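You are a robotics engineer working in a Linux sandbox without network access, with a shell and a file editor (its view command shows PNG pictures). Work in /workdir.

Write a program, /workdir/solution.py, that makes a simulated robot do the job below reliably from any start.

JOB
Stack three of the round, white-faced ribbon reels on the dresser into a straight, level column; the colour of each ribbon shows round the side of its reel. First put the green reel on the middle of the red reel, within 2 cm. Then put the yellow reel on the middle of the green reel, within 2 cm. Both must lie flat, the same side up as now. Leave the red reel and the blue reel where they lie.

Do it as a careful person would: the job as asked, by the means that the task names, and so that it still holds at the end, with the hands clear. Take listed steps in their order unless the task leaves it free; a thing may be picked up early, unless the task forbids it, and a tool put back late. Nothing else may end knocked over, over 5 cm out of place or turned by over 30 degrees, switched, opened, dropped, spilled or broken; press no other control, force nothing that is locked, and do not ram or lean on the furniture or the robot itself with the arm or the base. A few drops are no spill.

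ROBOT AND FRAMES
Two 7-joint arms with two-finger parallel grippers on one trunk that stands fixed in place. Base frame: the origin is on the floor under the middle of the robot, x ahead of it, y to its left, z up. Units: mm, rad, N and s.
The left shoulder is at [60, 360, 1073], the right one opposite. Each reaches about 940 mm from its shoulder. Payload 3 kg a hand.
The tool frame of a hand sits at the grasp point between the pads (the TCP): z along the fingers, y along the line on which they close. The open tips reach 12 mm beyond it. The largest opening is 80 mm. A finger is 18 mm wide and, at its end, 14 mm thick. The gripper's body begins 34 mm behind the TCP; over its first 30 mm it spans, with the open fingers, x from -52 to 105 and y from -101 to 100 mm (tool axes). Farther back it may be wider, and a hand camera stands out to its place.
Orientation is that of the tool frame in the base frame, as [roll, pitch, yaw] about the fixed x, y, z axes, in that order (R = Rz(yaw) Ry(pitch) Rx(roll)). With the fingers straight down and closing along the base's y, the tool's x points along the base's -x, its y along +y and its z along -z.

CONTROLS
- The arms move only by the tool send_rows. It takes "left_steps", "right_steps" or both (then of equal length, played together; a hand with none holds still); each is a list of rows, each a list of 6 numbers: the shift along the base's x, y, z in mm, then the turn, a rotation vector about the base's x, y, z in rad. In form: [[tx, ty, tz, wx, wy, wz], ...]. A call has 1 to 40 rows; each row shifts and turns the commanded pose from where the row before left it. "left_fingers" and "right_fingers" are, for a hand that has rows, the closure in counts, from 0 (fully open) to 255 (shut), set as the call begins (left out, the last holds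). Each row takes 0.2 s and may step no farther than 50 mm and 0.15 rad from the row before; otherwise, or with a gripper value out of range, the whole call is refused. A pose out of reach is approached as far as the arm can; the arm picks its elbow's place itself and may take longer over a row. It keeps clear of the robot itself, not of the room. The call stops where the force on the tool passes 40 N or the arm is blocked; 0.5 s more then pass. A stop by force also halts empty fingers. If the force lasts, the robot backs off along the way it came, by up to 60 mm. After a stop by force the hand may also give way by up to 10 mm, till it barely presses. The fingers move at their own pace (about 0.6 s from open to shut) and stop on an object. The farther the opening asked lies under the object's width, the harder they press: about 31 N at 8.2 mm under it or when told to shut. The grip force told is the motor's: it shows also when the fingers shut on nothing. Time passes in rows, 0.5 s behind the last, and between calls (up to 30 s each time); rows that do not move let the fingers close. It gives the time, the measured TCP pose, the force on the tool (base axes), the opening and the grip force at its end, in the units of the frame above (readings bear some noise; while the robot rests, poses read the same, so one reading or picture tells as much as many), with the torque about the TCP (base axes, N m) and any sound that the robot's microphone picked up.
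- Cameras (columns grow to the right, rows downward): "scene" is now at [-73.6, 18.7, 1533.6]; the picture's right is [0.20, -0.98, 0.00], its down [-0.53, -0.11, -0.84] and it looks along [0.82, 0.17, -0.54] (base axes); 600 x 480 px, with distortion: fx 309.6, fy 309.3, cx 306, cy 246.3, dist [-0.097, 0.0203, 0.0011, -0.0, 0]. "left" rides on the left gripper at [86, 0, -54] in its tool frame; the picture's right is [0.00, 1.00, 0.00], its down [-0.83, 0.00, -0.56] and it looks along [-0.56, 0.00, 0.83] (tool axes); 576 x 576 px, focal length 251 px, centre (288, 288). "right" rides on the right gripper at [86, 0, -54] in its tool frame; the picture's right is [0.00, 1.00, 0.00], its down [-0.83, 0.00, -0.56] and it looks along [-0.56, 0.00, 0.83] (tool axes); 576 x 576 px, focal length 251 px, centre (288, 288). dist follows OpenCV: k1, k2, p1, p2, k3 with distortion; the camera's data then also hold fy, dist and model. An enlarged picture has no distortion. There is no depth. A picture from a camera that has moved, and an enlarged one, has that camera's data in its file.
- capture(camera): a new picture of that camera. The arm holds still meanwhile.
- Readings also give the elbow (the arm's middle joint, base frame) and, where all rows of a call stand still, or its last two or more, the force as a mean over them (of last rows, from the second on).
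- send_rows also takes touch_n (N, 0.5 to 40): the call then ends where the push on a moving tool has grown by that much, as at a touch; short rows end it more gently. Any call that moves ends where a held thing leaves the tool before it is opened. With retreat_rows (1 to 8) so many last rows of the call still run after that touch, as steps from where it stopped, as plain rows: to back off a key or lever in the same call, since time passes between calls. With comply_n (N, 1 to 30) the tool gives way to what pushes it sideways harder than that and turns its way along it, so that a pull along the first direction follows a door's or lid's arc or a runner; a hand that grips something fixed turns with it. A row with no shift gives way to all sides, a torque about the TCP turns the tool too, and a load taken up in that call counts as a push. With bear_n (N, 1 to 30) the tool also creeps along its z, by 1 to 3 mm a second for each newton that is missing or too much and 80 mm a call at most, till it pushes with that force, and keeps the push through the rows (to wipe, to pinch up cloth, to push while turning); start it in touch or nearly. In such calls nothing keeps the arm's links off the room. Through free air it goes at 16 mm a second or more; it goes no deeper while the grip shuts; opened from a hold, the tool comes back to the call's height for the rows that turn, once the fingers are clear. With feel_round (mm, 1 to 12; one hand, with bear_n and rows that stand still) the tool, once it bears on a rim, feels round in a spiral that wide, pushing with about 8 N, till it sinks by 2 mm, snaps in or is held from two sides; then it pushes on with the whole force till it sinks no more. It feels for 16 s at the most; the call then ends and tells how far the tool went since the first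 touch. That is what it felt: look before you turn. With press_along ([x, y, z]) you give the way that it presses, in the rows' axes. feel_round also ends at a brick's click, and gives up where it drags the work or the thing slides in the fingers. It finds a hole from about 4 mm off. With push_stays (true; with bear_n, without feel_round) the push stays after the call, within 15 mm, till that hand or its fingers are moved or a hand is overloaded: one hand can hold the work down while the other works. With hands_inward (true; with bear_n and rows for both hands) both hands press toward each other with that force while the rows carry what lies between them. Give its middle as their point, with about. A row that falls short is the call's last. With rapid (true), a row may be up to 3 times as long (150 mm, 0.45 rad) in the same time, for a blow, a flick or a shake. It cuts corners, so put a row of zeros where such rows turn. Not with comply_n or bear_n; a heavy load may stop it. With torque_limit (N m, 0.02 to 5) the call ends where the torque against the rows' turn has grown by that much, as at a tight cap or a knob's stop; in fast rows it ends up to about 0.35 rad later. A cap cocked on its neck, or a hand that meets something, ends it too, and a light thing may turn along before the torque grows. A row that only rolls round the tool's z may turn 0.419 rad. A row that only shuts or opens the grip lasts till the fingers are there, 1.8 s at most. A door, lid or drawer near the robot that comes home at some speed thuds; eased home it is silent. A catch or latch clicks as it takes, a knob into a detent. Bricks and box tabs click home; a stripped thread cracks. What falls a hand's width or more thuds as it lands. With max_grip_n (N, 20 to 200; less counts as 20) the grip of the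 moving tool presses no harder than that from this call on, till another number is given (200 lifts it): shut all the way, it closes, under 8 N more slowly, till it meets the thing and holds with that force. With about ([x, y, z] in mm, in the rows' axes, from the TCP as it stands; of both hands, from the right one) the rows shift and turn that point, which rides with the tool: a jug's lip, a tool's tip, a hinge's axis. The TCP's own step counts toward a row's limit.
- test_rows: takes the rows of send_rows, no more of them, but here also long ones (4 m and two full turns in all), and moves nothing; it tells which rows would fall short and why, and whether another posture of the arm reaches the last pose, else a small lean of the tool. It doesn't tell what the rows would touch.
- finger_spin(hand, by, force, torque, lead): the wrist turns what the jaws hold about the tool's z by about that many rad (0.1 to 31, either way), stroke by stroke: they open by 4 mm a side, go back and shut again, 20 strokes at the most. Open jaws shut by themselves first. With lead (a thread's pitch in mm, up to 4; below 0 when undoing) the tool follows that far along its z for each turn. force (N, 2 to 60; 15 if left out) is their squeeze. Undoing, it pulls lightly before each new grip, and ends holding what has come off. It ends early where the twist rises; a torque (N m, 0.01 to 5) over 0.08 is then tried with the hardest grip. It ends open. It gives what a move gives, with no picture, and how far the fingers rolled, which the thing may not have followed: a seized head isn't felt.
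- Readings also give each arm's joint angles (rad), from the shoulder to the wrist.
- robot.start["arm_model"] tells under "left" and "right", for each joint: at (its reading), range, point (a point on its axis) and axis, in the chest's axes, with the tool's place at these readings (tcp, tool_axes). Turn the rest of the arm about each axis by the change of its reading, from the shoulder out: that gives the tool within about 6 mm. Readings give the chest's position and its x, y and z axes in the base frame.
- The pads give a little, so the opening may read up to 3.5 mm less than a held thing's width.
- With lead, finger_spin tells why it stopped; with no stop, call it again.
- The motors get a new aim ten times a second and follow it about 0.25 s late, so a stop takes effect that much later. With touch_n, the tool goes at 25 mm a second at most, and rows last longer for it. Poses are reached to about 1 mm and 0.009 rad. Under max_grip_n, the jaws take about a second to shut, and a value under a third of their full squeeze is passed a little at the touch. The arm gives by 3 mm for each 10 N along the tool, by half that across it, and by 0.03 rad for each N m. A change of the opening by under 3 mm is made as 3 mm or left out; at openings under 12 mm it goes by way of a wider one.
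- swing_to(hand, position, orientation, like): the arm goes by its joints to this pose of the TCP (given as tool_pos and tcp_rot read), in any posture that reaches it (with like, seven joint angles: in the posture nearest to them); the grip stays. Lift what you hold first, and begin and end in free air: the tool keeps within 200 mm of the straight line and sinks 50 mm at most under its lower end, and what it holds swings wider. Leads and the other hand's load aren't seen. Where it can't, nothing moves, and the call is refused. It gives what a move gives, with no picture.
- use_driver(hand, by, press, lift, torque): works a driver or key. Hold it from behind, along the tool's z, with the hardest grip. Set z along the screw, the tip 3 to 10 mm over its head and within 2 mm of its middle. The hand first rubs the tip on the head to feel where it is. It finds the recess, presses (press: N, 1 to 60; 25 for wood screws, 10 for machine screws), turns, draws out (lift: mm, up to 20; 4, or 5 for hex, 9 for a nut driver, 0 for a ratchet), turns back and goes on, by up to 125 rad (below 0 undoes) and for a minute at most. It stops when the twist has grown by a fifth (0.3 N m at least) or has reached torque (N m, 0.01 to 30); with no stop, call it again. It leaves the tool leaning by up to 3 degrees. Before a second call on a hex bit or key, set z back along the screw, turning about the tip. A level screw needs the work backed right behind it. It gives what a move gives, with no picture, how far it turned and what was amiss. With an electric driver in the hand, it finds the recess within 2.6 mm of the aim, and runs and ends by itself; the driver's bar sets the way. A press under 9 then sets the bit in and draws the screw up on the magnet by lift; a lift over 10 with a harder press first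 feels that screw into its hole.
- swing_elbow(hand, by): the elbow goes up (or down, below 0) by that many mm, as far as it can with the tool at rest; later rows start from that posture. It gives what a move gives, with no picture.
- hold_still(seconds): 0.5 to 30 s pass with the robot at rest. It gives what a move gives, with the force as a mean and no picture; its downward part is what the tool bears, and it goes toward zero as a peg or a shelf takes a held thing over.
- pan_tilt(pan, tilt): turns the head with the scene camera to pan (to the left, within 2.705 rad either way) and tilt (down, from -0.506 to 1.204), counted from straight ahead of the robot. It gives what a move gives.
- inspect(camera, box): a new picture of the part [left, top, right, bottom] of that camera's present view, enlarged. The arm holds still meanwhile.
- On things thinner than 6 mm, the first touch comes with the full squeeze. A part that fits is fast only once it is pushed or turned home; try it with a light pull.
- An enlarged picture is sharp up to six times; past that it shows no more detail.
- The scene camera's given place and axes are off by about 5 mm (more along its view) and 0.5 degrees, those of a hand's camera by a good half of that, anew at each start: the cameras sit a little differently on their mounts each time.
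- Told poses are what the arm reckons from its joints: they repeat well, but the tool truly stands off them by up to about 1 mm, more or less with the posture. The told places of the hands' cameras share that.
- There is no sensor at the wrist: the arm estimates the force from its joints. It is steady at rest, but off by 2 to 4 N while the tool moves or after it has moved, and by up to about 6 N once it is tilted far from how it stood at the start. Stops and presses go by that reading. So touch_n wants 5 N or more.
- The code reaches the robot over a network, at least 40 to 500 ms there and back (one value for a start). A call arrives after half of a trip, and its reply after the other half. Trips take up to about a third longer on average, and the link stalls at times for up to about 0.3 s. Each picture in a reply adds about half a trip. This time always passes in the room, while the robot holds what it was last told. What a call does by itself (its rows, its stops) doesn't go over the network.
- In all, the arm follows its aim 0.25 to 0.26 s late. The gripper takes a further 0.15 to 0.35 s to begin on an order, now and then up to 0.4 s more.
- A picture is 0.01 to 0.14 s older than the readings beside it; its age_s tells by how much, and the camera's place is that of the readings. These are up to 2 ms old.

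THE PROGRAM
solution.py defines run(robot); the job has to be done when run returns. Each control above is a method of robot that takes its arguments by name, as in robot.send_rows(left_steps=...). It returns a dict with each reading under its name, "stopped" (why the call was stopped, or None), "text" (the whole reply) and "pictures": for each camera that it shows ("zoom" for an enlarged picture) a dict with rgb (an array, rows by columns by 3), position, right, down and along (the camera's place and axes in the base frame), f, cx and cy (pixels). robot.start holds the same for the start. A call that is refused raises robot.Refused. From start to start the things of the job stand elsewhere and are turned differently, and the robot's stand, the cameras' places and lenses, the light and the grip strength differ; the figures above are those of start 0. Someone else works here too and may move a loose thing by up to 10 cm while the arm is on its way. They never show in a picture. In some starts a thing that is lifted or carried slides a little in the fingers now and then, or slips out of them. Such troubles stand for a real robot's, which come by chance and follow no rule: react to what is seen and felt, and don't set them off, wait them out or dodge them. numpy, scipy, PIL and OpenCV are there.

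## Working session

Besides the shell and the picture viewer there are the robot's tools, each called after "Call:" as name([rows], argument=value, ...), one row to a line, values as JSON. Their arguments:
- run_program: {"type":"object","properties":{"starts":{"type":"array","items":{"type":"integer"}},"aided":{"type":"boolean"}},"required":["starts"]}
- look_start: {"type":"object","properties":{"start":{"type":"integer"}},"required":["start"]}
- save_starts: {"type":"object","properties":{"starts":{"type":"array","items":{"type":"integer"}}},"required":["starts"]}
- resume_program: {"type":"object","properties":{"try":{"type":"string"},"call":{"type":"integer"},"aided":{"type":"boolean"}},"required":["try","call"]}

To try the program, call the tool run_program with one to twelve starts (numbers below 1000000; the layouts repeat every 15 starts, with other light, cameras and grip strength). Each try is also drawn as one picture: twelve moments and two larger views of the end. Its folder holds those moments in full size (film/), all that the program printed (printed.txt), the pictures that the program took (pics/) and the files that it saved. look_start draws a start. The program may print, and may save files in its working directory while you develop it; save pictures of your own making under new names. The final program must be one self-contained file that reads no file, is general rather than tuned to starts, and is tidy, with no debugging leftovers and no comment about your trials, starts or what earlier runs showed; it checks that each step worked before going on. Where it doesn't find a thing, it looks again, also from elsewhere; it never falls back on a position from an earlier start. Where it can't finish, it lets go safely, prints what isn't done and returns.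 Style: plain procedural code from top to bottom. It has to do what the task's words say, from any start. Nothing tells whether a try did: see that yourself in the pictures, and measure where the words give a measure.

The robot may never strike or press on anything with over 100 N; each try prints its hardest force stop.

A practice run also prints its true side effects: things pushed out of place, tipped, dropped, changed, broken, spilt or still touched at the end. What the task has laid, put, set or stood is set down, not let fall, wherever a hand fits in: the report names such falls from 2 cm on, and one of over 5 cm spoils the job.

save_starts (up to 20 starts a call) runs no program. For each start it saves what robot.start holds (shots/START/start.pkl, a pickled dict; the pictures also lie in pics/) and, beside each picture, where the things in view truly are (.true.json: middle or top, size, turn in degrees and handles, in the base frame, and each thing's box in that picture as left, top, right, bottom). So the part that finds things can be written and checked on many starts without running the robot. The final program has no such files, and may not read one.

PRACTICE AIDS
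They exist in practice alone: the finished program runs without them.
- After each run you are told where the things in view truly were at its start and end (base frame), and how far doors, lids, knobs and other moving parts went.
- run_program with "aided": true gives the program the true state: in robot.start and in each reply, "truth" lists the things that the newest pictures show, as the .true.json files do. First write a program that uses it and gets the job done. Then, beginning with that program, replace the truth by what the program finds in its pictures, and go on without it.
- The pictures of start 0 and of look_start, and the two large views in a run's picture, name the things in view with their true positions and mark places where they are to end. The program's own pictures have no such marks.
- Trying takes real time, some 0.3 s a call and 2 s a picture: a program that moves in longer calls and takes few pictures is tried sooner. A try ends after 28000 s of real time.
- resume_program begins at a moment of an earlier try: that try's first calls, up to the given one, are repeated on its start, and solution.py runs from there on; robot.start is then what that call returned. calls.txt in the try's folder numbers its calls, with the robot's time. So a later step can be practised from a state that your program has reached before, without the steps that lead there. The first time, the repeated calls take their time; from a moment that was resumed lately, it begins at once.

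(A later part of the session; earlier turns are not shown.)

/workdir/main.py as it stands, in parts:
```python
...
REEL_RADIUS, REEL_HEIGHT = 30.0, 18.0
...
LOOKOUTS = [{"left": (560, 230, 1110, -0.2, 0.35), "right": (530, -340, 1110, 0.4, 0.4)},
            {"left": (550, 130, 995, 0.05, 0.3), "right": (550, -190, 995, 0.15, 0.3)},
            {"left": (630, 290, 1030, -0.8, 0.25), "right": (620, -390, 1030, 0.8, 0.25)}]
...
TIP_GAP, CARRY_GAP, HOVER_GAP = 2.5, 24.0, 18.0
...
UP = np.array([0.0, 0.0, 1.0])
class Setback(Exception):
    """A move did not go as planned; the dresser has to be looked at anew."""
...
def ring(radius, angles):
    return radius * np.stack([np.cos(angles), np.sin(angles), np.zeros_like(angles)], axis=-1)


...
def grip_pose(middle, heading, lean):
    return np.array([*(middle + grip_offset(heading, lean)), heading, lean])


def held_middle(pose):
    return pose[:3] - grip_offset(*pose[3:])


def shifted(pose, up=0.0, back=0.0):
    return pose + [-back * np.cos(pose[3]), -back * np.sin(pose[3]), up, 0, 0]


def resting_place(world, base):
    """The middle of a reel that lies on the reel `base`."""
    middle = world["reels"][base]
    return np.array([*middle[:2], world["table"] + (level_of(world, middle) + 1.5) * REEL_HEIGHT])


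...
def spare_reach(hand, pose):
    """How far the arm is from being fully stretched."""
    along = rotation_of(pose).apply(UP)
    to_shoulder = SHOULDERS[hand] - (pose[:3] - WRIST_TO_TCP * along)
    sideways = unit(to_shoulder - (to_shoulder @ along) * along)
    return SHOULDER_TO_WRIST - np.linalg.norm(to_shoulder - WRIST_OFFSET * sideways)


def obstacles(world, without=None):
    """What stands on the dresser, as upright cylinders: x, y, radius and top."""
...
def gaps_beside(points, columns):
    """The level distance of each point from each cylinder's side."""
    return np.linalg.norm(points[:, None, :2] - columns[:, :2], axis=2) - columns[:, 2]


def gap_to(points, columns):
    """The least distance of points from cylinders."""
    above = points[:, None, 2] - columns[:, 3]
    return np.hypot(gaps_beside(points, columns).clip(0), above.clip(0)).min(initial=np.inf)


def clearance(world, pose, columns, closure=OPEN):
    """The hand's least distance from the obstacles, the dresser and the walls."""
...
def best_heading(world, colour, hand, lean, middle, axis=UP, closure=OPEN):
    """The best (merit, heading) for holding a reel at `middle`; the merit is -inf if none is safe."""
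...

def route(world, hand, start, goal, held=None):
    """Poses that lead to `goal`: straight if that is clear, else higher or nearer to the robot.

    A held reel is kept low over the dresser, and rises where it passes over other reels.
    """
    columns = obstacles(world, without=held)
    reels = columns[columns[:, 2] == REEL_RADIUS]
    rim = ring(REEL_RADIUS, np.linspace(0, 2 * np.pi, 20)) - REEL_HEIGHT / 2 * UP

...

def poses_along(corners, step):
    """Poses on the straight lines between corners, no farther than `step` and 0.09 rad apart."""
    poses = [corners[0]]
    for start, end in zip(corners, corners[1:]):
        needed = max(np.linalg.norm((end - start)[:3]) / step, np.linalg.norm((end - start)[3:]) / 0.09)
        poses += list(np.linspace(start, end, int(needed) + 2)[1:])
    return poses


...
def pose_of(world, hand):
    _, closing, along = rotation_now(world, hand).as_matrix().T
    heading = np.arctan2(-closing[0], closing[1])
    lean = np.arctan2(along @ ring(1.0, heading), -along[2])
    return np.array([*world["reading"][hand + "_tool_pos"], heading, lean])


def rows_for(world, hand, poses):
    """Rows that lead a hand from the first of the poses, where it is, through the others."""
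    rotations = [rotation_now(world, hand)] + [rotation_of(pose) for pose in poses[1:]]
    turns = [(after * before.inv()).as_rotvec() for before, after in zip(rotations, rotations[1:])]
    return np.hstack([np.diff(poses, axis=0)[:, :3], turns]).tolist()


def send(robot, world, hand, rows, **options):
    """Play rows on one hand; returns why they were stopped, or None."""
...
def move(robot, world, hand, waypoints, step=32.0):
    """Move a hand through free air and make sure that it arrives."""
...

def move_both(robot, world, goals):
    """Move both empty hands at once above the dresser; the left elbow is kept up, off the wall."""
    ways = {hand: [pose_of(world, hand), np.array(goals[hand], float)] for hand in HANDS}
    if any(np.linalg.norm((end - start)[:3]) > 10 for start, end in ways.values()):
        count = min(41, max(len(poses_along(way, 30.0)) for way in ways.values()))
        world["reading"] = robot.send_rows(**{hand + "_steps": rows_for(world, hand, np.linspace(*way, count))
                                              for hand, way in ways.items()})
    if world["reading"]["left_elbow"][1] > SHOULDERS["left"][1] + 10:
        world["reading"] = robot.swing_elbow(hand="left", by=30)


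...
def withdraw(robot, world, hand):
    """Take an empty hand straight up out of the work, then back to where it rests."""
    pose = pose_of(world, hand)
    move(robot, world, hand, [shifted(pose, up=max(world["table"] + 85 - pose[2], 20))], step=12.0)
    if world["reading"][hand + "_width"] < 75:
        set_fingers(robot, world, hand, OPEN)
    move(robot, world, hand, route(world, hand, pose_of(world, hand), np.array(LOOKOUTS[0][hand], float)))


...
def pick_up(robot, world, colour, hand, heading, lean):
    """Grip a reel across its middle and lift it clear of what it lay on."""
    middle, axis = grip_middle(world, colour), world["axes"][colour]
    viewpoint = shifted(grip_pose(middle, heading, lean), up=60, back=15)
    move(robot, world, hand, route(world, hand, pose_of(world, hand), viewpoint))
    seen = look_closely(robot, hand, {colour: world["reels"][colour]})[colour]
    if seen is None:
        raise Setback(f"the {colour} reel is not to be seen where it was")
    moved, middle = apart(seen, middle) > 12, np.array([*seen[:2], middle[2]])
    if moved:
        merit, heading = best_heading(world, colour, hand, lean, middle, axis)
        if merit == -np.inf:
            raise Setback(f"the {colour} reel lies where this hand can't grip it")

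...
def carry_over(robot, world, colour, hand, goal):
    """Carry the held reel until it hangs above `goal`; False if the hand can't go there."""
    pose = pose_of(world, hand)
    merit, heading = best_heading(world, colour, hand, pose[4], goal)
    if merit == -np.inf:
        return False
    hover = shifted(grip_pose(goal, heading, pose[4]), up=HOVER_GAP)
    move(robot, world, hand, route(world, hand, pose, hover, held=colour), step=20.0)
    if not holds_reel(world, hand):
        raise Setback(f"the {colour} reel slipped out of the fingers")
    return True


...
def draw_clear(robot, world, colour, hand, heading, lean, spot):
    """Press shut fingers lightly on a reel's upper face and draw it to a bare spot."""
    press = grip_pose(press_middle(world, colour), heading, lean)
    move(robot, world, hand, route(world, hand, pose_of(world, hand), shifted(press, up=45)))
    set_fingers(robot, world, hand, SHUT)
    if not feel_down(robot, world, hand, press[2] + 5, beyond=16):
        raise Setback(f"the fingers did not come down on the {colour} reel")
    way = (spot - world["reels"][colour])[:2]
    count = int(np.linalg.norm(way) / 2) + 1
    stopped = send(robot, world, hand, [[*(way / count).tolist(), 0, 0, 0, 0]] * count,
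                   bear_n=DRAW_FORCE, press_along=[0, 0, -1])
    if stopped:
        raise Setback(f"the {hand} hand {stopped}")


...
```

Call:
resume_program(try="011_start14", call=154, aided=true)

```text
start 14: the program ran to its end; ended at 176 s after 28 calls; force stops 1, the hardest at 40 N; side effects: pen pot pen3 was pushed out of place; pen pot pen6 was pushed out of place; pen pot pen1 was pushed out of place; pen pot pencil2 was pushed out of place; pen pot was pushed out of place; ribbon3 is still touched; picture: runs/012_start14/film.png
truly, at the start (base frame, mm): ribbon reel middle [629.0, 202.0, 869.0], turned 171.0 degrees; ribbon reel middle [758.0, 185.0, 869.0], turned -137.0 degrees; ribbon reel middle [825.0, -63.0, 869.0], turned 95.0 degrees; spare gift tag middle [678.0, -180.0, 864.0], turned -5.0 degrees; spare gift tag middle [674.0, -177.0, 862.0], turned 0.0 degrees; spare gift tag middle [670.0, -174.0, 861.0], turned -10.0 degrees; ribbon reel middle [800.0, -184.0, 869.0], turned -90.0 degrees; spare gift tag middle [678.0, -50.0, 864.0], turned -5.0 degrees; spare gift tag middle [674.0, -47.0, 862.0], turned 0.0 degrees; spare gift tag middle [670.0, -44.0, 861.0], turned -10.0 degrees; ruler middle [920.0, -150.0, 861.0], turned -88.0 degrees; top right dresser drawer middle [711.0, -274.0, 735.0], slid to 0.0 (shut 0.0, open 343.0); pen middle [836.0, 85.0, 935.0], turned 29.0 degrees; pen middle [859.0, 72.0, 935.0], turned 91.0 degrees; pencil middle [833.0, 116.0, 949.0], turned -29.0 degrees; pencil middle [888.0, 84.0, 949.0], turned 150.0 degrees
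truly, at the end (base frame, mm): ribbon reel middle [760.0, 184.0, 887.0], turned 172.0 degrees; ribbon reel middle [761.0, 184.0, 869.0], turned -138.0 degrees; ribbon reel middle [771.0, 107.0, 924.0], turned 49.0 degrees; pencil middle [877.0, 143.0, 938.0], turned 31.0 degrees; pen middle [876.0, 163.0, 924.0], turned -87.0 degrees; pen middle [898.0, 147.0, 924.0], turned 51.0 degrees; pen middle [881.0, 175.0, 926.0], turned -136.0 degrees; pen pot middle [889.0, 159.0, 909.0], turned -121.0 degrees; marker pen middle [899.0, 172.0, 932.0], turned 55.0 degrees; pencil middle [896.0, 183.0, 940.0], turned -152.0 degrees; spare gift tag middle [678.0, -50.0, 864.0], turned -5.0 degrees; spare gift tag middle [670.0, -44.0, 861.0], turned -10.0 degrees; spare gift tag middle [674.0, -47.0, 862.0], turned 0.0 degrees; top left dresser drawer middle [711.0, 94.0, 735.0], slid to 0.0 (shut 0.0, open 343.0); ribbon reel middle [800.0, -184.0, 869.0], turned -90.0 degrees; ruler middle [920.0, -150.0, 861.0], turned -88.0 degrees
truly, parts that move: top right dresser drawer slides from 0 (shut) to 343 (open) mm: 0 at the start, 0 to 0 on the way, 0 at the end; top left dresser drawer slides from 0 (shut) to 343 (open) mm: 0 at the start, 0 to 0 on the way, 0 at the end
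6.  902. ] [-16.4  26.8] room 5 77 reach 29 [361.9, 259.0, 1146.0] [ 0.2  1.1  0.6  1.  -0.9  0.7  0.6] None [[861.0, 100.0, 909.0], [888.0, 84.0, 949.0]]
[813.6 -30.9 902. ] [-20.1  26.8] room 0 64 reach 41 [363.8, 277.0, 1160.1] [ 0.1  1.1  0.6  1.1 -0.9  0.7  0.5] None [[861.0, 101.0, 909.0], [889.0, 86.0, 949.0]]
[809.6 -15.8 903.8] [-23.8  26.8] room 0 51 reach 52 [365.1, 295.1, 1171.0] [ 0.1  1.1  0.6  1.2 -0.9  0.7  0.5] None [[873.0, 85.0, 946.0], [865.0, 113.0, 909.0]]
[805.5  -0.7 906.3] [-27.5  26.8] room 0 38 reach 62 [365.1, 312.9, 1179.9] [-0.   1.   0.7  1.3 -0.8  0.6  0.4] None [[867.0, 104.0, 939.0], [870.0, 124.0, 909.0]]
[801.5  14.4 908.9] [-31.2  26.8] room 0 27 reach 72 [363.9, 329.0, 1189.1] [-0.1  1.   0.7  1.3 -0.8  0.6  0.3] None [[870.0, 113.0, 938.0], [874.0, 133.0, 909.0]]
[797.5  29.5 911.5] [-34.9  26.8] room 0 17 reach 81 [361.9, 345.0, 1196.0] [-0.1  1.   0.7  1.4 -0.8  0.6  0.2] None [[873.0, 124.0, 938.0], [879.0, 143.0, 909.0]]
[793.4  44.6 914. ] [-38.7  26.8] room 0 8 reach 90 [362.0, 364.9, 1198.0] [-0.2  1.   0.8  1.4 -0.8  0.6  0.1] None [[875.0, 130.0, 938.0], [883.0, 149.0, 909.0]]
[789.4  59.6 916.6] [-42.4  26.8] room 0 2 reach 97 [359.0, 379.9, 1203.0] [-0.3  1.   0.8  1.5 -0.8  0.6  0. ] None [[876.0, 134.0, 938.0], [885.0, 152.0, 909.0]]
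[785.3  74.7 919.2] [-46.1  26.8] room 0 -2 reach 104 [355.9, 397.9, 1204.9] [-0.3  1.   0.9  1.5 -0.8  0.6 -0.1] None [[877.0, 141.0, 938.0], [888.0, 158.0, 909.0]]
[781.3  89.8 921.7] [-49.8  26.8] room 0 -3 reach 110 [353.1, 413.0, 1207.9] [-0.4  1.   0.9  1.6 -0.8  0.6 -0.2] None [[877.0, 143.0, 938.0], [889.0, 159.0, 909.0]]
[777.2 104.9 924.3] [-53.5  26.8] room 0 -0 reach 115 [349.9, 426.0, 1208.0] [-0.5  1.   1.   1.6 -0.8  0.6 -0.3] None [[877.0, 143.0, 938.0], [889.0, 159.0, 909.0]]
[773.2 120.  932. ] [-57.2  26.8] room 0 5 reach 120 [345.0, 438.0, 1211.1] [-0.5  1.   1.   1.6 -0.7  0.6 -0.4] stopped in row 1 (left hand): the arm was blocked (forearm on somethin [[877.0, 143.0, 938.0], [889.0, 159.0, 909.0]]
[769.2 135.1 932. ] [-61.   26.8] room 0 13 reach 124 [344.9, 437.8, 1212.1] [-0.5  1.   1.   1.6 -0.7  0.7 -0.4] stopped in row 1 (left hand): the arm was blocked (forearm on somethin [[877.0, 143.0, 938.0], [889.0, 159.0, 909.0]]
[765.1 150.2 932. ] [-64.7  26.8] room 10 23 reach 127 [344.9, 437.8, 1212.1] [-0.5  1.   1.   1.6 -0.7  0.7 -0.4] stopped in row 1 (left hand): the arm was blocked (forearm on somethin [[877.0, 143.0, 938.0], [889.0, 159.0, 909.0]]
```

```bash
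cd /workdir && python - <<'EOF'
s=open('main.py').read()
def between(a,b,new):
    global s
    i=s.index(a);j=s.index(b,i);s=s[:i]+new+s[j:]
def rep(a,b):
    global s
    assert s.count(a)==1,(a,s.count(a));s=s.replace(a,b)
between('def route(world','def poses_along','''def ways_between(world, start, goal):
    """Corners of ways from `start` to `goal`: the straight one first, then wider and higher detours."""
    front = min(place[0] for place in world["places"])
    for up, back in sorted(itertools.product((0, 15, 30, 60), (0, 30, 60, 100, 150)), key=lambda o: 4 * o[0] + o[1]):
        raised = shifted(start, up)
        half_way = shifted((start + goal) / 2, up)
        half_way[0] -= np.clip(half_way[0] - front, 0, back)
        yield [raised, half_way, goal]
        lane = max(min(start[0], goal[0]) - back, front)
        yield [raised, *(np.array([min(lane, end[0]), *shifted(end, up)[1:]]) for end in (start, goal)), goal]


def route(world, hand, start, goal, held=None):
    """Poses that lead a hand to `goal` with room to spare, or None if there is no safe way.

    A held reel is kept low over the dresser, and rises where it passes over other reels.
    """
    columns = obstacles(world, without=held)
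    reels = columns[columns[:, 2] == REEL_RADIUS]
    rim = ring(REEL_RADIUS, np.linspace(0, 2 * np.pi, 20)) - REEL_HEIGHT / 2 * UP

    def lifted(pose):
        middle = held_middle(pose)
        ramps = reels[:, 3] + HOVER_GAP - (gaps_beside(middle[None], reels)[0] - REEL_RADIUS - 12).clip(0)
        foot = ramps.max(initial=world["table"] + CARRY_GAP)
        return shifted(pose, up=max(foot + REEL_HEIGHT / 2 - middle[2], 0)) if held else pose

    def room(pose):
        return min(clearance(world, pose, columns), spare_reach(hand, pose) + 15,
                   gap_to(held_middle(pose) + rim, columns) if held else np.inf)

    room_at_ends = min(room(lifted(start)), room(lifted(goal)))
    best, best_room = None, min(4, room_at_ends - 1)
    for corners in ways_between(world, start, goal):
        poses = [lifted(pose) for pose in poses_along(corners, 16.0 if held else 30.0)]
        least = min(room(pose) for pose in poses_along(poses, 16.0))
        if least > best_room:
            best, best_room = poses, least
        if best_room >= min(15, room_at_ends - 1) and best is not None:
            break
    return best


''')
rep('''def move_both(''','''def travel(robot, world, hand, goal, held=None):
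    """Move a hand to `goal` by a route that keeps clear of the things on the dresser."""
    poses = route(world, hand, pose_of(world, hand), goal, held)
    if poses is None:
        raise Setback(f"the {hand} hand has no safe way to go")
    move(robot, world, hand, poses, step=20.0 if held else 32.0)


def move_both(''')
rep('move(robot, world, hand, route(world, hand, pose_of(world, hand), np.array(LOOKOUTS[0][hand], float)))','travel(robot, world, hand, np.array(LOOKOUTS[0][hand], float))')
rep('''    viewpoint = shifted(grip_pose(middle, heading, lean), up=60, back=15)
    move(robot, world, hand, route(world, hand, pose_of(world, hand), viewpoint))
''','''    travel(robot, world, hand, shifted(grip_pose(middle, heading, lean), up=60, back=15))
''')
rep('move(robot, world, hand, route(world, hand, pose_of(world, hand), shifted(press, up=45)))','travel(robot, world, hand, shifted(press, up=45))')
rep('''    hover = shifted(grip_pose(goal, heading, pose[4]), up=HOVER_GAP)
    move(robot, world, hand, route(world, hand, pose, hover, held=colour), step=20.0)
''','''    travel(robot, world, hand, shifted(grip_pose(goal, heading, pose[4]), up=HOVER_GAP), held=colour)
''')
open('main.py','w').write(s)
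EOF
cat main.py > solution.py && cat >> solution.py <<'EOF'

def run(robot):
    np.set_printoptions(precision=1,suppress=True)
    R={'red':np.array([762.0,186.0,867.5]),'green':np.array([760.6,186.2,885.6]),'yellow':np.array([828.,-61,867]),'blue':np.array([803.5,-184.9,865.8])}
    world={"reading":robot.start,'reels':R,'axes':{c:UP for c in R},'pot':np.array([888.,156,860.7]),'table':860.7,'places':[np.array([856.,104]),np.array([629.,200])]}
    world['pot']=np.array([856.,104,860.7])
    goal=resting_place(world,'green')+ring(38.,np.array(np.radians(-82)))
    r=robot.start;print(r['left_tool_pos'],r['left_elbow'],r['left_joint angles'],r['time_s'])
    for by in (300,):
        r=world['reading']=robot.swing_elbow(hand='left',by=by);print(r['left_tool_pos'],r['left_elbow'],r['left_joint angles'],r['time_s'],r['stopped'],r['text'][:200])
    pose=pose_of(world,'left');m,h=best_heading(world,'yellow','left',pose[4],goal);print(m,np.degrees(h))
    hover=shifted(grip_pose(goal,h,pose[4]),up=HOVER_GAP)
    cols=obstacles(world,'yellow')
    P=route(world,'left',pose,hover,'yellow')[1:]
    for i in range(0,len(P),2):
        st=send(robot,world,'left',rows_for(world,'left',[pose_of(world,'left'),*P[i:i+2]]));a=P[i:i+2][-1]
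        r=world['reading']
        print(a[:3],np.degrees(a[3:]),'room %.0f reach %.0f'%(clearance(world,a,cols[-1:]),spare_reach('left',a)),r['left_elbow'],np.array(r['left_joint angles']),st and st[:70])
        if r['left_elbow'][1]>380:
            r=world['reading']=robot.swing_elbow(hand='left',by=300);print('  swing',r['left_tool_pos'],r['left_elbow'],r['left_joint angles'],r['time_s'],r['stopped'])
EOF
```

```text
(no output)
```

Call:
resume_program(try="011_start14", call=154)

```text
start 14: the program ran to its end; ended at 179 s after 16 calls; force stops 0; side effects: ribbon3 is still touched; picture: runs/013_start14/film.png
truly, at the start (base frame, mm): ribbon reel middle [629.0, 202.0, 869.0], turned 171.0 degrees; ribbon reel middle [758.0, 185.0, 869.0], turned -137.0 degrees; ribbon reel middle [825.0, -63.0, 869.0], turned 95.0 degrees; spare gift tag middle [678.0, -180.0, 864.0], turned -5.0 degrees; spare gift tag middle [674.0, -177.0, 862.0], turned 0.0 degrees; spare gift tag middle [670.0, -174.0, 861.0], turned -10.0 degrees; ribbon reel middle [800.0, -184.0, 869.0], turned -90.0 degrees; spare gift tag middle [678.0, -50.0, 864.0], turned -5.0 degrees; spare gift tag middle [674.0, -47.0, 862.0], turned 0.0 degrees; spare gift tag middle [670.0, -44.0, 861.0], turned -10.0 degrees; ruler middle [920.0, -150.0, 861.0], turned -88.0 degrees; top right dresser drawer middle [711.0, -274.0, 735.0], slid to 0.0 (shut 0.0, open 343.0); pen middle [836.0, 85.0, 935.0], turned 29.0 degrees; pen middle [859.0, 72.0, 935.0], turned 91.0 degrees; pencil middle [833.0, 116.0, 949.0], turned -29.0 degrees; pencil middle [888.0, 84.0, 949.0], turned 150.0 degrees
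truly, at the end (base frame, mm): ribbon reel middle [760.0, 184.0, 887.0], turned 172.0 degrees; ribbon reel middle [761.0, 184.0, 869.0], turned -138.0 degrees; ribbon reel middle [768.0, 145.0, 923.0], turned 43.0 degrees; pencil middle [833.0, 116.0, 949.0], turned -29.0 degrees; pen middle [836.0, 85.0, 935.0], turned 29.0 degrees; marker pen middle [863.0, 117.0, 931.0], turned 17.0 degrees; pen pot middle [861.0, 100.0, 909.0], turned -90.0 degrees; pen middle [859.0, 72.0, 935.0], turned 91.0 degrees; pen middle [885.0, 114.0, 935.0], turned -152.0 degrees; pencil middle [888.0, 84.0, 949.0], turned 150.0 degrees; top left dresser drawer middle [711.0, 94.0, 735.0], slid to 0.0 (shut 0.0, open 343.0); spare gift tag middle [670.0, -44.0, 861.0], turned -10.0 degrees; spare gift tag middle [674.0, -47.0, 862.0], turned 0.0 degrees; spare gift tag middle [678.0, -50.0, 864.0], turned -5.0 degrees; spare gift tag middle [678.0, -180.0, 864.0], turned -5.0 degrees; spare gift tag middle [674.0, -177.0, 862.0], turned 0.0 degrees
truly, parts that move: top right dresser drawer slides from 0 (shut) to 343 (open) mm: 0 at the start, 0 to 0 on the way, 0 at the end; top left dresser drawer slides from 0 (shut) to 343 (open) mm: 0 at the start, 0 to 0 on the way, 0 at the end; second left dresser drawer slides from 0 (shut) to 343 (open) mm: 0 at the start, 0 to 0 on the way, 0 at the end
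[821.7, -61.1, 896.1] [358.9, 238.0, 1122.0] [0.248, 1.201, 0.567, 0.86, -0.855, 0.798, 0.641] 161.6
[821.1, -61.7, 895.8] [341.9, 208.0, 1137.0] [0.469, 1.121, 0.096, 0.901, -0.323, 0.691, 0.473] 163.1 None time_s: 163.1
left_tool_pos: [821.1, -61.7, 895.8]
left_tcp_rot: [-3.138, 0.468, 2.918]
left_wrist_force: [1.2, 1.7, -0.7]
left_torque: [-0.15, 0.05, -0.05]
left_width: 58.8
left_grip_force: 20.3
left
19.292672234801287 -64.67419146210877
[792.1 -61.7 902. ] [-12.9  26.8] room 28 reach 42 [329.0, 212.1, 1183.8] [ 0.5  1.   0.1  1.2 -0.3  0.6  0.5] None
[763.1 -61.7 902. ] [-12.9  26.8] room 42 reach 67 [315.9, 213.2, 1213.1] [ 0.5  0.9  0.1  1.3 -0.4  0.5  0.6] None
[734.1 -61.7 902. ] [-12.9  26.8] room 42 reach 91 [301.9, 214.0, 1237.0] [ 0.5  0.8  0.   1.5 -0.4  0.5  0.6] None
[705.1 -61.7 902. ] [-12.9  26.8] room 42 reach 115 [285.9, 213.2, 1256.9] [ 0.6  0.7  0.   1.6 -0.4  0.4  0.7] None
[705.1 -31.4 902. ] [-20.3  26.8] room 42 reach 134 [292.0, 241.1, 1269.0] [ 0.4  0.7  0.1  1.7 -0.4  0.3  0.5] None
[705.1  -1.2 906.1] [-27.7  26.8] room 46 reach 151 [296.0, 269.9, 1280.0] [ 0.3  0.6  0.2  1.8 -0.4  0.3  0.3] None
[705.1  29.1 911.3] [-35.1  26.8] room 40 reach 165 [299.1, 302.1, 1286.9] [ 0.1  0.6  0.4  1.8 -0.3  0.3  0.1] None
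[705.1  59.4 916.5] [-42.5  26.8] room 34 reach 175 [301.2, 337.0, 1291.9] [-0.1  0.6  0.5  1.9 -0.3  0.3 -0.2] None
[705.1  89.7 921.6] [-49.9  26.8] room 36 reach 182 [299.9, 367.9, 1293.9] [-0.2  0.6  0.6  1.9 -0.3  0.3 -0.4] None
[705.1 119.9 926.8] [-57.3  26.8] room 43 reach 186 [297.9, 399.1, 1294.0] [-0.4  0.6  0.8  1.9 -0.2  0.4 -0.6] None
  swing [704.8, 120.0, 926.5] [287.1, 361.0, 1308.1] [-0.197, 0.539, 0.56, 1.944, 0.087, 0.38, -0.829] 174.7 None
[705.1 150.2 932. ] [-64.7  26.8] room 54 reach 185 [282.8, 381.1, 1311.0] [-0.3  0.5  0.6  1.9  0.1  0.5 -1. ] None
  swing [705.5, 150.3, 932.1] [278.0, 361.1, 1316.0] [-0.183, 0.497, 0.494, 1.937, 0.297, 0.476, -1.147] 176.7 None
[735.1 150.2 932. ] [-64.7  26.8] room 33 reach 156 [295.8, 359.9, 1297.9] [-0.2  0.6  0.5  1.8  0.3  0.5 -1.1] None
[765.1 150.2 932. ] [-64.7  26.8] room 10 reach 127 [312.9, 355.9, 1279.0] [-0.1  0.7  0.4  1.7  0.2  0.6 -1.1] None
```

```bash
cd /workdir && cat -n main.py | sed -n 1,330p
```

```text
     1	"""Stack the green ribbon reel on the red one, then the yellow reel on the green one.
     2	
     3	Units are mm and rad in the base frame. A hand's pose is the array
     4	[x, y, z, heading, lean]: the fingers close along a level line and lean from
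     5	straight down toward the heading. A reel that is gripped and set down with the
     6	same lean stays level, and the lean gives the arm the reach that it needs.
     7	
     8	The dict `world` holds what is known so far: the robot's last reading, the
     9	dresser's height, the reels' middles and axes, and the place of the pen pot.
    10	After every move the dresser is looked at anew, and the next move follows from
    11	what is seen.
    12	"""
    13	import itertools
    14	
    15	import cv2
    16	import numpy as np
    17	from scipy.optimize import least_squares
    18	from scipy.spatial.transform import Rotation
    19	from scipy.special import expit
    20	
    21	# The job: (reel, the reel it goes on), in order.
    22	STEPS = [("green", "red"), ("yellow", "green")]
    23	STACK_TOLERANCE = 9.0
    24	MAX_ROUNDS = 14
    25	
    26	# The things on the dresser.
    27	REEL_RADIUS, REEL_HEIGHT = 30.0, 18.0
    28	RIBBON_RADIUS, RIBBON_WIDTH = 26.0, 15.0
    29	# Hue, spread of the hue (degrees) and least saturation of each ribbon.
    30	RIBBONS = {"red": (355, 20, 0.24), "yellow": (42, 18, 0.25),
    31	           "green": (140, 40, 0.10), "blue": (215, 25, 0.25)}
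    32	POT_RADIUS, PENS_RADIUS, PENS_HEIGHT = 40.0, 48.0, 180.0
    33	FLAT_THINGS_HEIGHT = 4.0
    34	# A reel whose axis is tilted by more than this leans on something.
    35	LEANING = np.radians(12)
    36	# A reel's place is sure enough when its likely error is less than this.
    37	SURE_ERROR = 8.0
    38	
    39	# The space ahead of the robot that the cameras search.
    40	ZONE_X, ZONE_Y, ZONE_Z = (540, 1000), (-480, 360), (780, 940)
    41	# How far a hand may go behind the things on the dresser, or to the left of that space.
    42	WALL_MARGIN = 85.0
    43	
    44	# The robot.
    45	HANDS = ("left", "right")
    46	CAMERAS = ("scene", *HANDS)
    47	OPEN, SHUT = 0, 255
    48	SHOULDERS = {"left": np.array([60.0, 360.0, 1073.0]), "right": np.array([60.0, -360.0, 1073.0])}
    49	SHOULDER_TO_WRIST, WRIST_OFFSET, WRIST_TO_TCP = 719.0, 88.0, 207.0
    50	EASY_REACH = 820.0
    51	FINGERS_DOWN = Rotation.from_matrix(np.diag([-1.0, 1.0, -1.0]))
    52	# Boxes (x, y and z ranges in tool axes) that enclose the fingers and the rest of the hand.
    53	FINGER_BOXES = {
    54	    OPEN: [box for side in (1, -1) for box in (((-10, 10), (side * 38, side * 56), (-8, 12)),
    55	                                               ((-12, 12), (side * 38, side * 68), (-37, -12)))],
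    56	    SHUT: [((-10, 10), (-16, 16), (-8, 12)), ((-12, 12), (-28, 28), (-37, -12))]}
    57	BODY_BOXES = [((-24, 24), (-102, 102), (-70, -35)), ((-32, 32), (-102, 102), (-105, -70)),
    58	              ((-54, -30), (-45, 45), (-88, -50)), ((-55, 55), (-90, 90), (-270, -105)),
    59	              ((75, 98), (-16, 16), (-90, -55)), ((98, 112), (-16, 16), (-90, -74))]
    60	# Poses from which both hands look over the dresser; the first is where they rest.
    61	LOOKOUTS = [{"left": (560, 230, 1110, -0.2, 0.35), "right": (530, -340, 1110, 0.4, 0.4)},
    62	            {"left": (550, 130, 995, 0.05, 0.3), "right": (550, -190, 995, 0.15, 0.3)},
    63	            {"left": (630, 290, 1030, -0.8, 0.25), "right": (620, -390, 1030, 0.8, 0.25)}]
    64	LEANS = np.radians([10, 14, 18, 21, 24, 27, 30, 32])
    65	# The finger tips stay TIP_GAP above a gripped reel's foot; a carried reel stays
    66	# CARRY_GAP above the dresser and HOVER_GAP above other reels.
    67	TIP_GAP, CARRY_GAP, HOVER_GAP = 2.5, 24.0, 18.0
    68	GRIP_FORCE, TOUCH_FORCE, DRAW_FORCE = 22, 6, 6
    69	UP = np.array([0.0, 0.0, 1.0])
    70	
    71	
    72	class Setback(Exception):
    73	    """A move did not go as planned; the dresser has to be looked at anew."""
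    74	
    75	
    76	# ---------------------------------------------------------------- pictures
    77	
    78	def unit(vectors):
    79	    return vectors / np.linalg.norm(vectors, axis=-1, keepdims=True)
    80	
    81	
    82	def project(picture, points):
    83	    """Columns and rows at which points show in a picture."""
    84	    offset = np.asarray(points, float) - picture["position"]
    85	    scale = picture["f"] / np.maximum(offset @ picture["along"], 1.0)
    86	    return (picture["cx"] + scale * (offset @ picture["right"]),
    87	            picture["cy"] + scale * (offset @ picture["down"]))
    88	
    89	
    90	def pixel_rays(picture, cols, rows):
    91	    x = (cols + 0.5 - picture["cx"]) / picture["f"]
    92	    y = (rows + 0.5 - picture["cy"]) / picture["f"]
    93	    return unit(picture["along"] + x[:, None] * picture["right"] + y[:, None] * picture["down"])
    94	
    95	
    96	def hsv_at(picture, points):
    97	    """Hue, saturation and brightness where points show; NaN outside the picture."""
    98	    cols, rows = (np.floor(v).astype(int) for v in project(picture, points))
    99	    height, width = picture["hsv"].shape[:2]
   100	    inside = (cols >= 0) & (cols < width) & (rows >= 0) & (rows < height)
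   101	    values = picture["hsv"][rows.clip(0, height - 1), cols.clip(0, width - 1)]
   102	    return np.where(inside[..., None], values, np.nan)
   103	
   104	
   105	def balanced_hsv(rgb):
   106	    """Hue, saturation and brightness of a picture whose brighter half is taken as white."""
   107	    rgb = cv2.GaussianBlur(rgb.astype(np.float32), (0, 0), 1.0)
   108	    pixels = rgb[::4, ::4].reshape(-1, 3)
   109	    light = pixels.sum(axis=1)
   110	    white = np.maximum(np.median(pixels[light >= np.median(light)], axis=0), 1)
   111	    return cv2.cvtColor(rgb / white, cv2.COLOR_RGB2HSV)
   112	
   113	
   114	def photograph(robot, camera, *regions):
   115	    """One enlarged picture for each region, a box given by its x, y and z ranges."""
   116	    whole = robot.capture(camera=camera)["pictures"][camera]
   117	    height, width = whole["rgb"].shape[:2]
   118	    pictures = []
   119	    for region in regions:
   120	        cols, rows = project(whole, list(itertools.product(*region)))
   121	        cols, rows = cols.clip(0, width), rows.clip(0, height)
   122	        if min(np.ptp(cols), np.ptp(rows)) > 20:
   123	            box = [int(cols.min()), int(rows.min()), int(cols.max()), int(rows.max())]
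   124	            zoom = robot.inspect(camera=camera, box=box)["pictures"]["zoom"]
   125	            pictures.append(dict(zoom, camera=camera, hsv=balanced_hsv(zoom["rgb"])))
   126	    return pictures
   127	
   128	
   129	# ---------------------------------------------------------------- finding things
   130	
   131	def ribbon_margin(eye, rays, middle, axis):
   132	    """How far inside the visible part of a reel's ribbon each ray passes (below 0: outside)."""
   133	    eye_z, rays_z = (eye - middle) @ axis, rays @ axis
   134	    flat_eye = eye - middle - eye_z * axis
   135	    flat_square = np.maximum(1 - rays_z ** 2, 1e-6)
   136	    nearest = -(rays @ flat_eye) / flat_square
   137	    miss_square = np.maximum(flat_eye @ flat_eye - nearest ** 2 * flat_square, 0)
   138	    margin = RIBBON_RADIUS - np.sqrt(miss_square)
   139	    for radius in (RIBBON_RADIUS, REEL_RADIUS):
   140	        hit = nearest - np.sqrt(np.maximum(radius ** 2 - miss_square, 0) / flat_square)
   141	        between_flanges = RIBBON_WIDTH / 2 - np.abs(eye_z + hit * rays_z)
   142	        margin = np.minimum(margin, between_flanges * np.sqrt(flat_square))
   143	    return margin
   144	
   145	
   146	def fit_reel(picture, blob, tilted):
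   147	    """The reel whose ribbon best covers a coloured blob, and how well it does (0 to 1)."""
   148	    eye = picture["position"]
   149	    rows, cols = np.nonzero(blob)
   150	    rays = pixel_rays(picture, cols, rows)
   151	    sight = unit(rays.mean(axis=0))
   152	    side = unit(np.cross(UP, sight))
   153	    distance = 2 * RIBBON_RADIUS / max(np.ptp(rays @ side), 1e-3)
   154	    guess = eye + distance * sight + 0.75 * RIBBON_RADIUS * (np.cross(side, UP) - sight)
   155	
   156	    pad = 3 + np.ptp(cols) // 8
   157	    step = 1 + int(np.sqrt(len(rows) / 1500))
   158	    rows, cols = np.mgrid[max(rows.min() - pad, 0):min(rows.max() + pad, blob.shape[0]):step,
   159	                          max(cols.min() - pad, 0):min(cols.max() + pad, blob.shape[1]):step]
   160	    rays, seen = pixel_rays(picture, cols.ravel(), rows.ravel()), blob[rows, cols].ravel()
   161	
   162	    def axis(x):
   163	        return unit(np.array([x[3], x[4], REEL_RADIUS])) if tilted else UP
   164	
   165	    def margin(x):
   166	        return ribbon_margin(eye, rays, guess + x[:3], axis(x))
   167	
   168	    x = np.zeros(5 if tilted else 3)
   169	    for softness in (1.2, 0.3):
   170	        x = least_squares(lambda x: expit(margin(x) / softness) - seen, x, max_nfev=25, ftol=1e-4).x
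   171	    drawn = margin(x) > 0
   172	    return {"middle": guess + x[:3], "axis": axis(x), "eye": eye, "camera": picture["camera"],
   173	            "match": (drawn & seen).sum() / (drawn | seen).sum()}
   174	
   175	
   176	def leans(axis):
   177	    return axis[2] < np.cos(LEANING)
   178	
   179	
   180	def sightings(picture, colour):
   181	    """All blobs of a ribbon's colour that have the shape of a ribbon on a flat or leaning reel."""
   182	    hue, spread, palest = RIBBONS[colour]
   183	    hues, saturation, brightness = cv2.split(picture["hsv"])
   184	    mask = (np.abs((hues - hue + 180) % 360 - 180) < spread) & (saturation > palest) & (brightness > 0.06)
   185	    count, labels, stats, _ = cv2.connectedComponentsWithStats(mask.astype(np.uint8), connectivity=4)
   186	    found = []
   187	    for label in range(1, count):
   188	        left, top, width, height, area = stats[label]
   189	        cut_off = min(left, top) == 0 or left + width == mask.shape[1] or top + height == mask.shape[0]
   190	        if cut_off or area < 60 or width < 18:
   191	            continue
   192	        blob = labels == label
   193	        if np.median(saturation[blob]) < palest + 0.1:
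   194	            continue
   195	        reel = fit_reel(picture, blob, tilted=False)
   196	        if reel["match"] < 0.88:
   197	            tilted = fit_reel(picture, blob, tilted=True)
   198	            if leans(tilted["axis"]) and tilted["match"] > max(reel["match"] + 0.08, 0.85):
   199	                reel = tilted
   200	        if reel["match"] > 0.7:
   201	            found.append(reel)
   202	    return found
   203	
   204	
   205	def spread_of(sighting):
   206	    """Covariance of a sighting: its direction is surer than its distance, which rests on its size."""
   207	    sight = sighting["middle"] - sighting["eye"]
   208	    across = (2.0 + 0.003 * np.linalg.norm(sight)) * (2 if sighting["camera"] == "scene" else 1)
   209	    along = max(0.6 * (1 - sighting["match"]), 0.03)
   210	    return across ** 2 * np.eye(3) + along ** 2 * np.outer(sight, sight)
   211	
   212	
   213	def agree(one, other):
   214	    gap = one["middle"] - other["middle"]
   215	    return gap @ np.linalg.solve(spread_of(one) + spread_of(other), gap) < 3.5 ** 2
   216	
   217	
   218	def triangulate_reel(seen, heights):
   219	    """A reel's (middle, axis, likely error) from the sightings that agree best, or None."""
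   220	    seen = sorted(seen, key=lambda s: -s["match"])
   221	    best, best_support = None, 0.22
   222	    for anchor in seen:
   223	        group = [anchor]
   224	        for other in seen:
   225	            if other is not anchor and all(agree(member, other) for member in group):
   226	                group.append(other)
   227	        weights = [np.linalg.inv(spread_of(s)) for s in group]
   228	        spread = np.linalg.inv(sum(weights))
   229	        middle = spread @ sum(w @ s["middle"] for w, s in zip(weights, group))
   230	        error = np.sqrt(np.trace(spread))
   231	        in_zone = all(low < v < high for v, (low, high) in zip(middle, (ZONE_X, ZONE_Y, heights)))
   232	        support = sum(s["match"] - 0.7 for s in group)
   233	        if in_zone and error < 20 and support > best_support:
   234	            axis = unit(np.median([s["axis"] for s in group], axis=0))
   235	            best, best_support = (middle, axis if leans(axis) else UP, error), support
   236	    return best
   237	
   238	
   239	def ring(radius, angles):
   240	    return radius * np.stack([np.cos(angles), np.sin(angles), np.zeros_like(angles)], axis=-1)
   241	
   242	
   243	def zone_grid(spacing, height):
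   244	    ticks = np.arange(*ZONE_X, spacing), np.arange(*ZONE_Y, spacing), height
   245	    return np.stack(np.meshgrid(*ticks), axis=-1).reshape(-1, 3)
   246	
   247	
   248	def find_pot(pictures, table):
   249	    """The place of the pen pot: a dark column with a round foot on the bright dresser."""
   250	    places = zone_grid(4.0, table)
   251	    contrasts = []
   252	    for picture in pictures:
   253	        to_eye = picture["position"] - places
   254	        facing = np.arctan2(to_eye[:, 1], to_eye[:, 0])[:, None]
   255	        foot = places[:, None] + ring(POT_RADIUS - 3, facing + np.linspace(-1.3, 1.3, 7)) + 6 * UP
   256	        column = places[:, None] + np.array([10, 30, 50, 70])[:, None] * UP
   257	        around = places[:, None] + ring(POT_RADIUS + 7, facing + np.linspace(-1.6, 1.6, 9))
   258	        dark = hsv_at(picture, np.hstack([foot, column]))[..., 2].mean(axis=1)
   259	        bright = hsv_at(picture, around)[..., 2].mean(axis=1)
   260	        contrasts.append(1 - dark / np.maximum(bright, 0.3))
   261	    views = np.isfinite(contrasts).sum(axis=0)
   262	    contrast = np.nansum(contrasts, axis=0) / np.maximum(views, 2)
   263	    return places[contrast.argmax()] if contrast.max() > 0.5 else None
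   264	
   265	
   266	def level_of(world, middle):
   267	    """0 for a reel that lies on the dresser, 1 for one on another reel, and so on."""
   268	    return max(int(round((middle[2] - world["table"]) / REEL_HEIGHT - 0.5)), 0)
   269	
   270	
   271	def apart(one, other):
   272	    return np.linalg.norm(one[:2] - other[:2])
   273	
   274	
   275	def covers(upper, lower, within=1.5 * REEL_RADIUS):
   276	    return apart(upper, lower) < within and upper[2] - lower[2] > 0.4 * REEL_HEIGHT
   277	
   278	
   279	def look_over_dresser(robot, world, cameras, seen):
   280	    """Add the cameras' sightings to `seen` ({colour: list}); returns the error of each reel found."""
   281	    table = world["table"]
   282	    height = (np.mean(ZONE_Z) if table is None else table + REEL_HEIGHT,)
   283	    depth, half_way = (ZONE_X[0] + 20, ZONE_X[1] - 20), np.mean(ZONE_Y)
   284	    halves = [(depth, (half_way - 45, ZONE_Y[1]), height), (depth, (ZONE_Y[0], half_way + 45), height)]
   285	    pictures = [picture for camera in cameras for picture in photograph(robot, camera, *halves)]
   286	    world["pictures"] += pictures
   287	    errors = {}
   288	    for colour in seen:
   289	        seen[colour] += [s for picture in pictures for s in sightings(picture, colour)]
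   290	        reel = triangulate_reel(seen[colour], ZONE_Z if table is None else (table - 8, table + 4 * REEL_HEIGHT))
   291	        if reel is not None:
   292	            world["reels"][colour], world["axes"][colour], errors[colour] = reel
   293	    return errors
   294	
   295	
   296	def survey(robot, world):
   297	    """Find everything with empty hands, from further lookouts if need be.
   298	
   299	    Returns the reels that are neither seen nor hidden under one that is.
   300	    """
   301	    reels, seen, pot = world["reels"], {colour: [] for colour in RIBBONS}, None
   302	    world["pictures"] = []
   303	    for number, lookout in enumerate(LOOKOUTS):
   304	        move_both(robot, world, lookout)
   305	        errors = look_over_dresser(robot, world, HANDS if number else CAMERAS, seen)
   306	        if not world["table felt"] and len(errors) >= 2:
   307	            world["table"] = np.median([reels[colour][2] for colour in errors]) - REEL_HEIGHT / 2
   308	        if pot is None and world["table"] is not None:
   309	            pot = find_pot(world["pictures"], world["table"])
   310	        if len(errors) == len(RIBBONS) and max(errors.values()) < SURE_ERROR and pot is not None:
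   311	            break
   312	    move_both(robot, world, LOOKOUTS[0])
   313	    if pot is not None:
   314	        world["pot"] = pot
   315	        world["places"].append(pot[:2])
   316	    world["places"] += [reels[colour][:2] for colour in errors]
   317	    hidden = [colour for colour in reels
   318	              if any(covers(reels[upper], reels[colour], within=2 * REEL_RADIUS) for upper in errors)]
   319	    return [colour for colour in RIBBONS if colour not in errors and colour not in hidden]
   320	
   321	
   322	def look_closely(robot, hand, expected):
   323	    """Measure reels ({colour: expected middle}) in one enlarged picture of a hand's camera."""
   324	    middles = np.array(list(expected.values()))
   325	    margin = np.array([65.0, 65.0, 20.0])
   326	    pictures = photograph(robot, hand, list(zip(middles.min(axis=0) - margin, middles.max(axis=0) + margin)))
   327	    found = {}
   328	    for colour, middle in expected.items():
   329	        near = [s for picture in pictures for s in sightings(picture, colour)
   330	                if np.linalg.norm(s["middle"] - middle) < 40]
```

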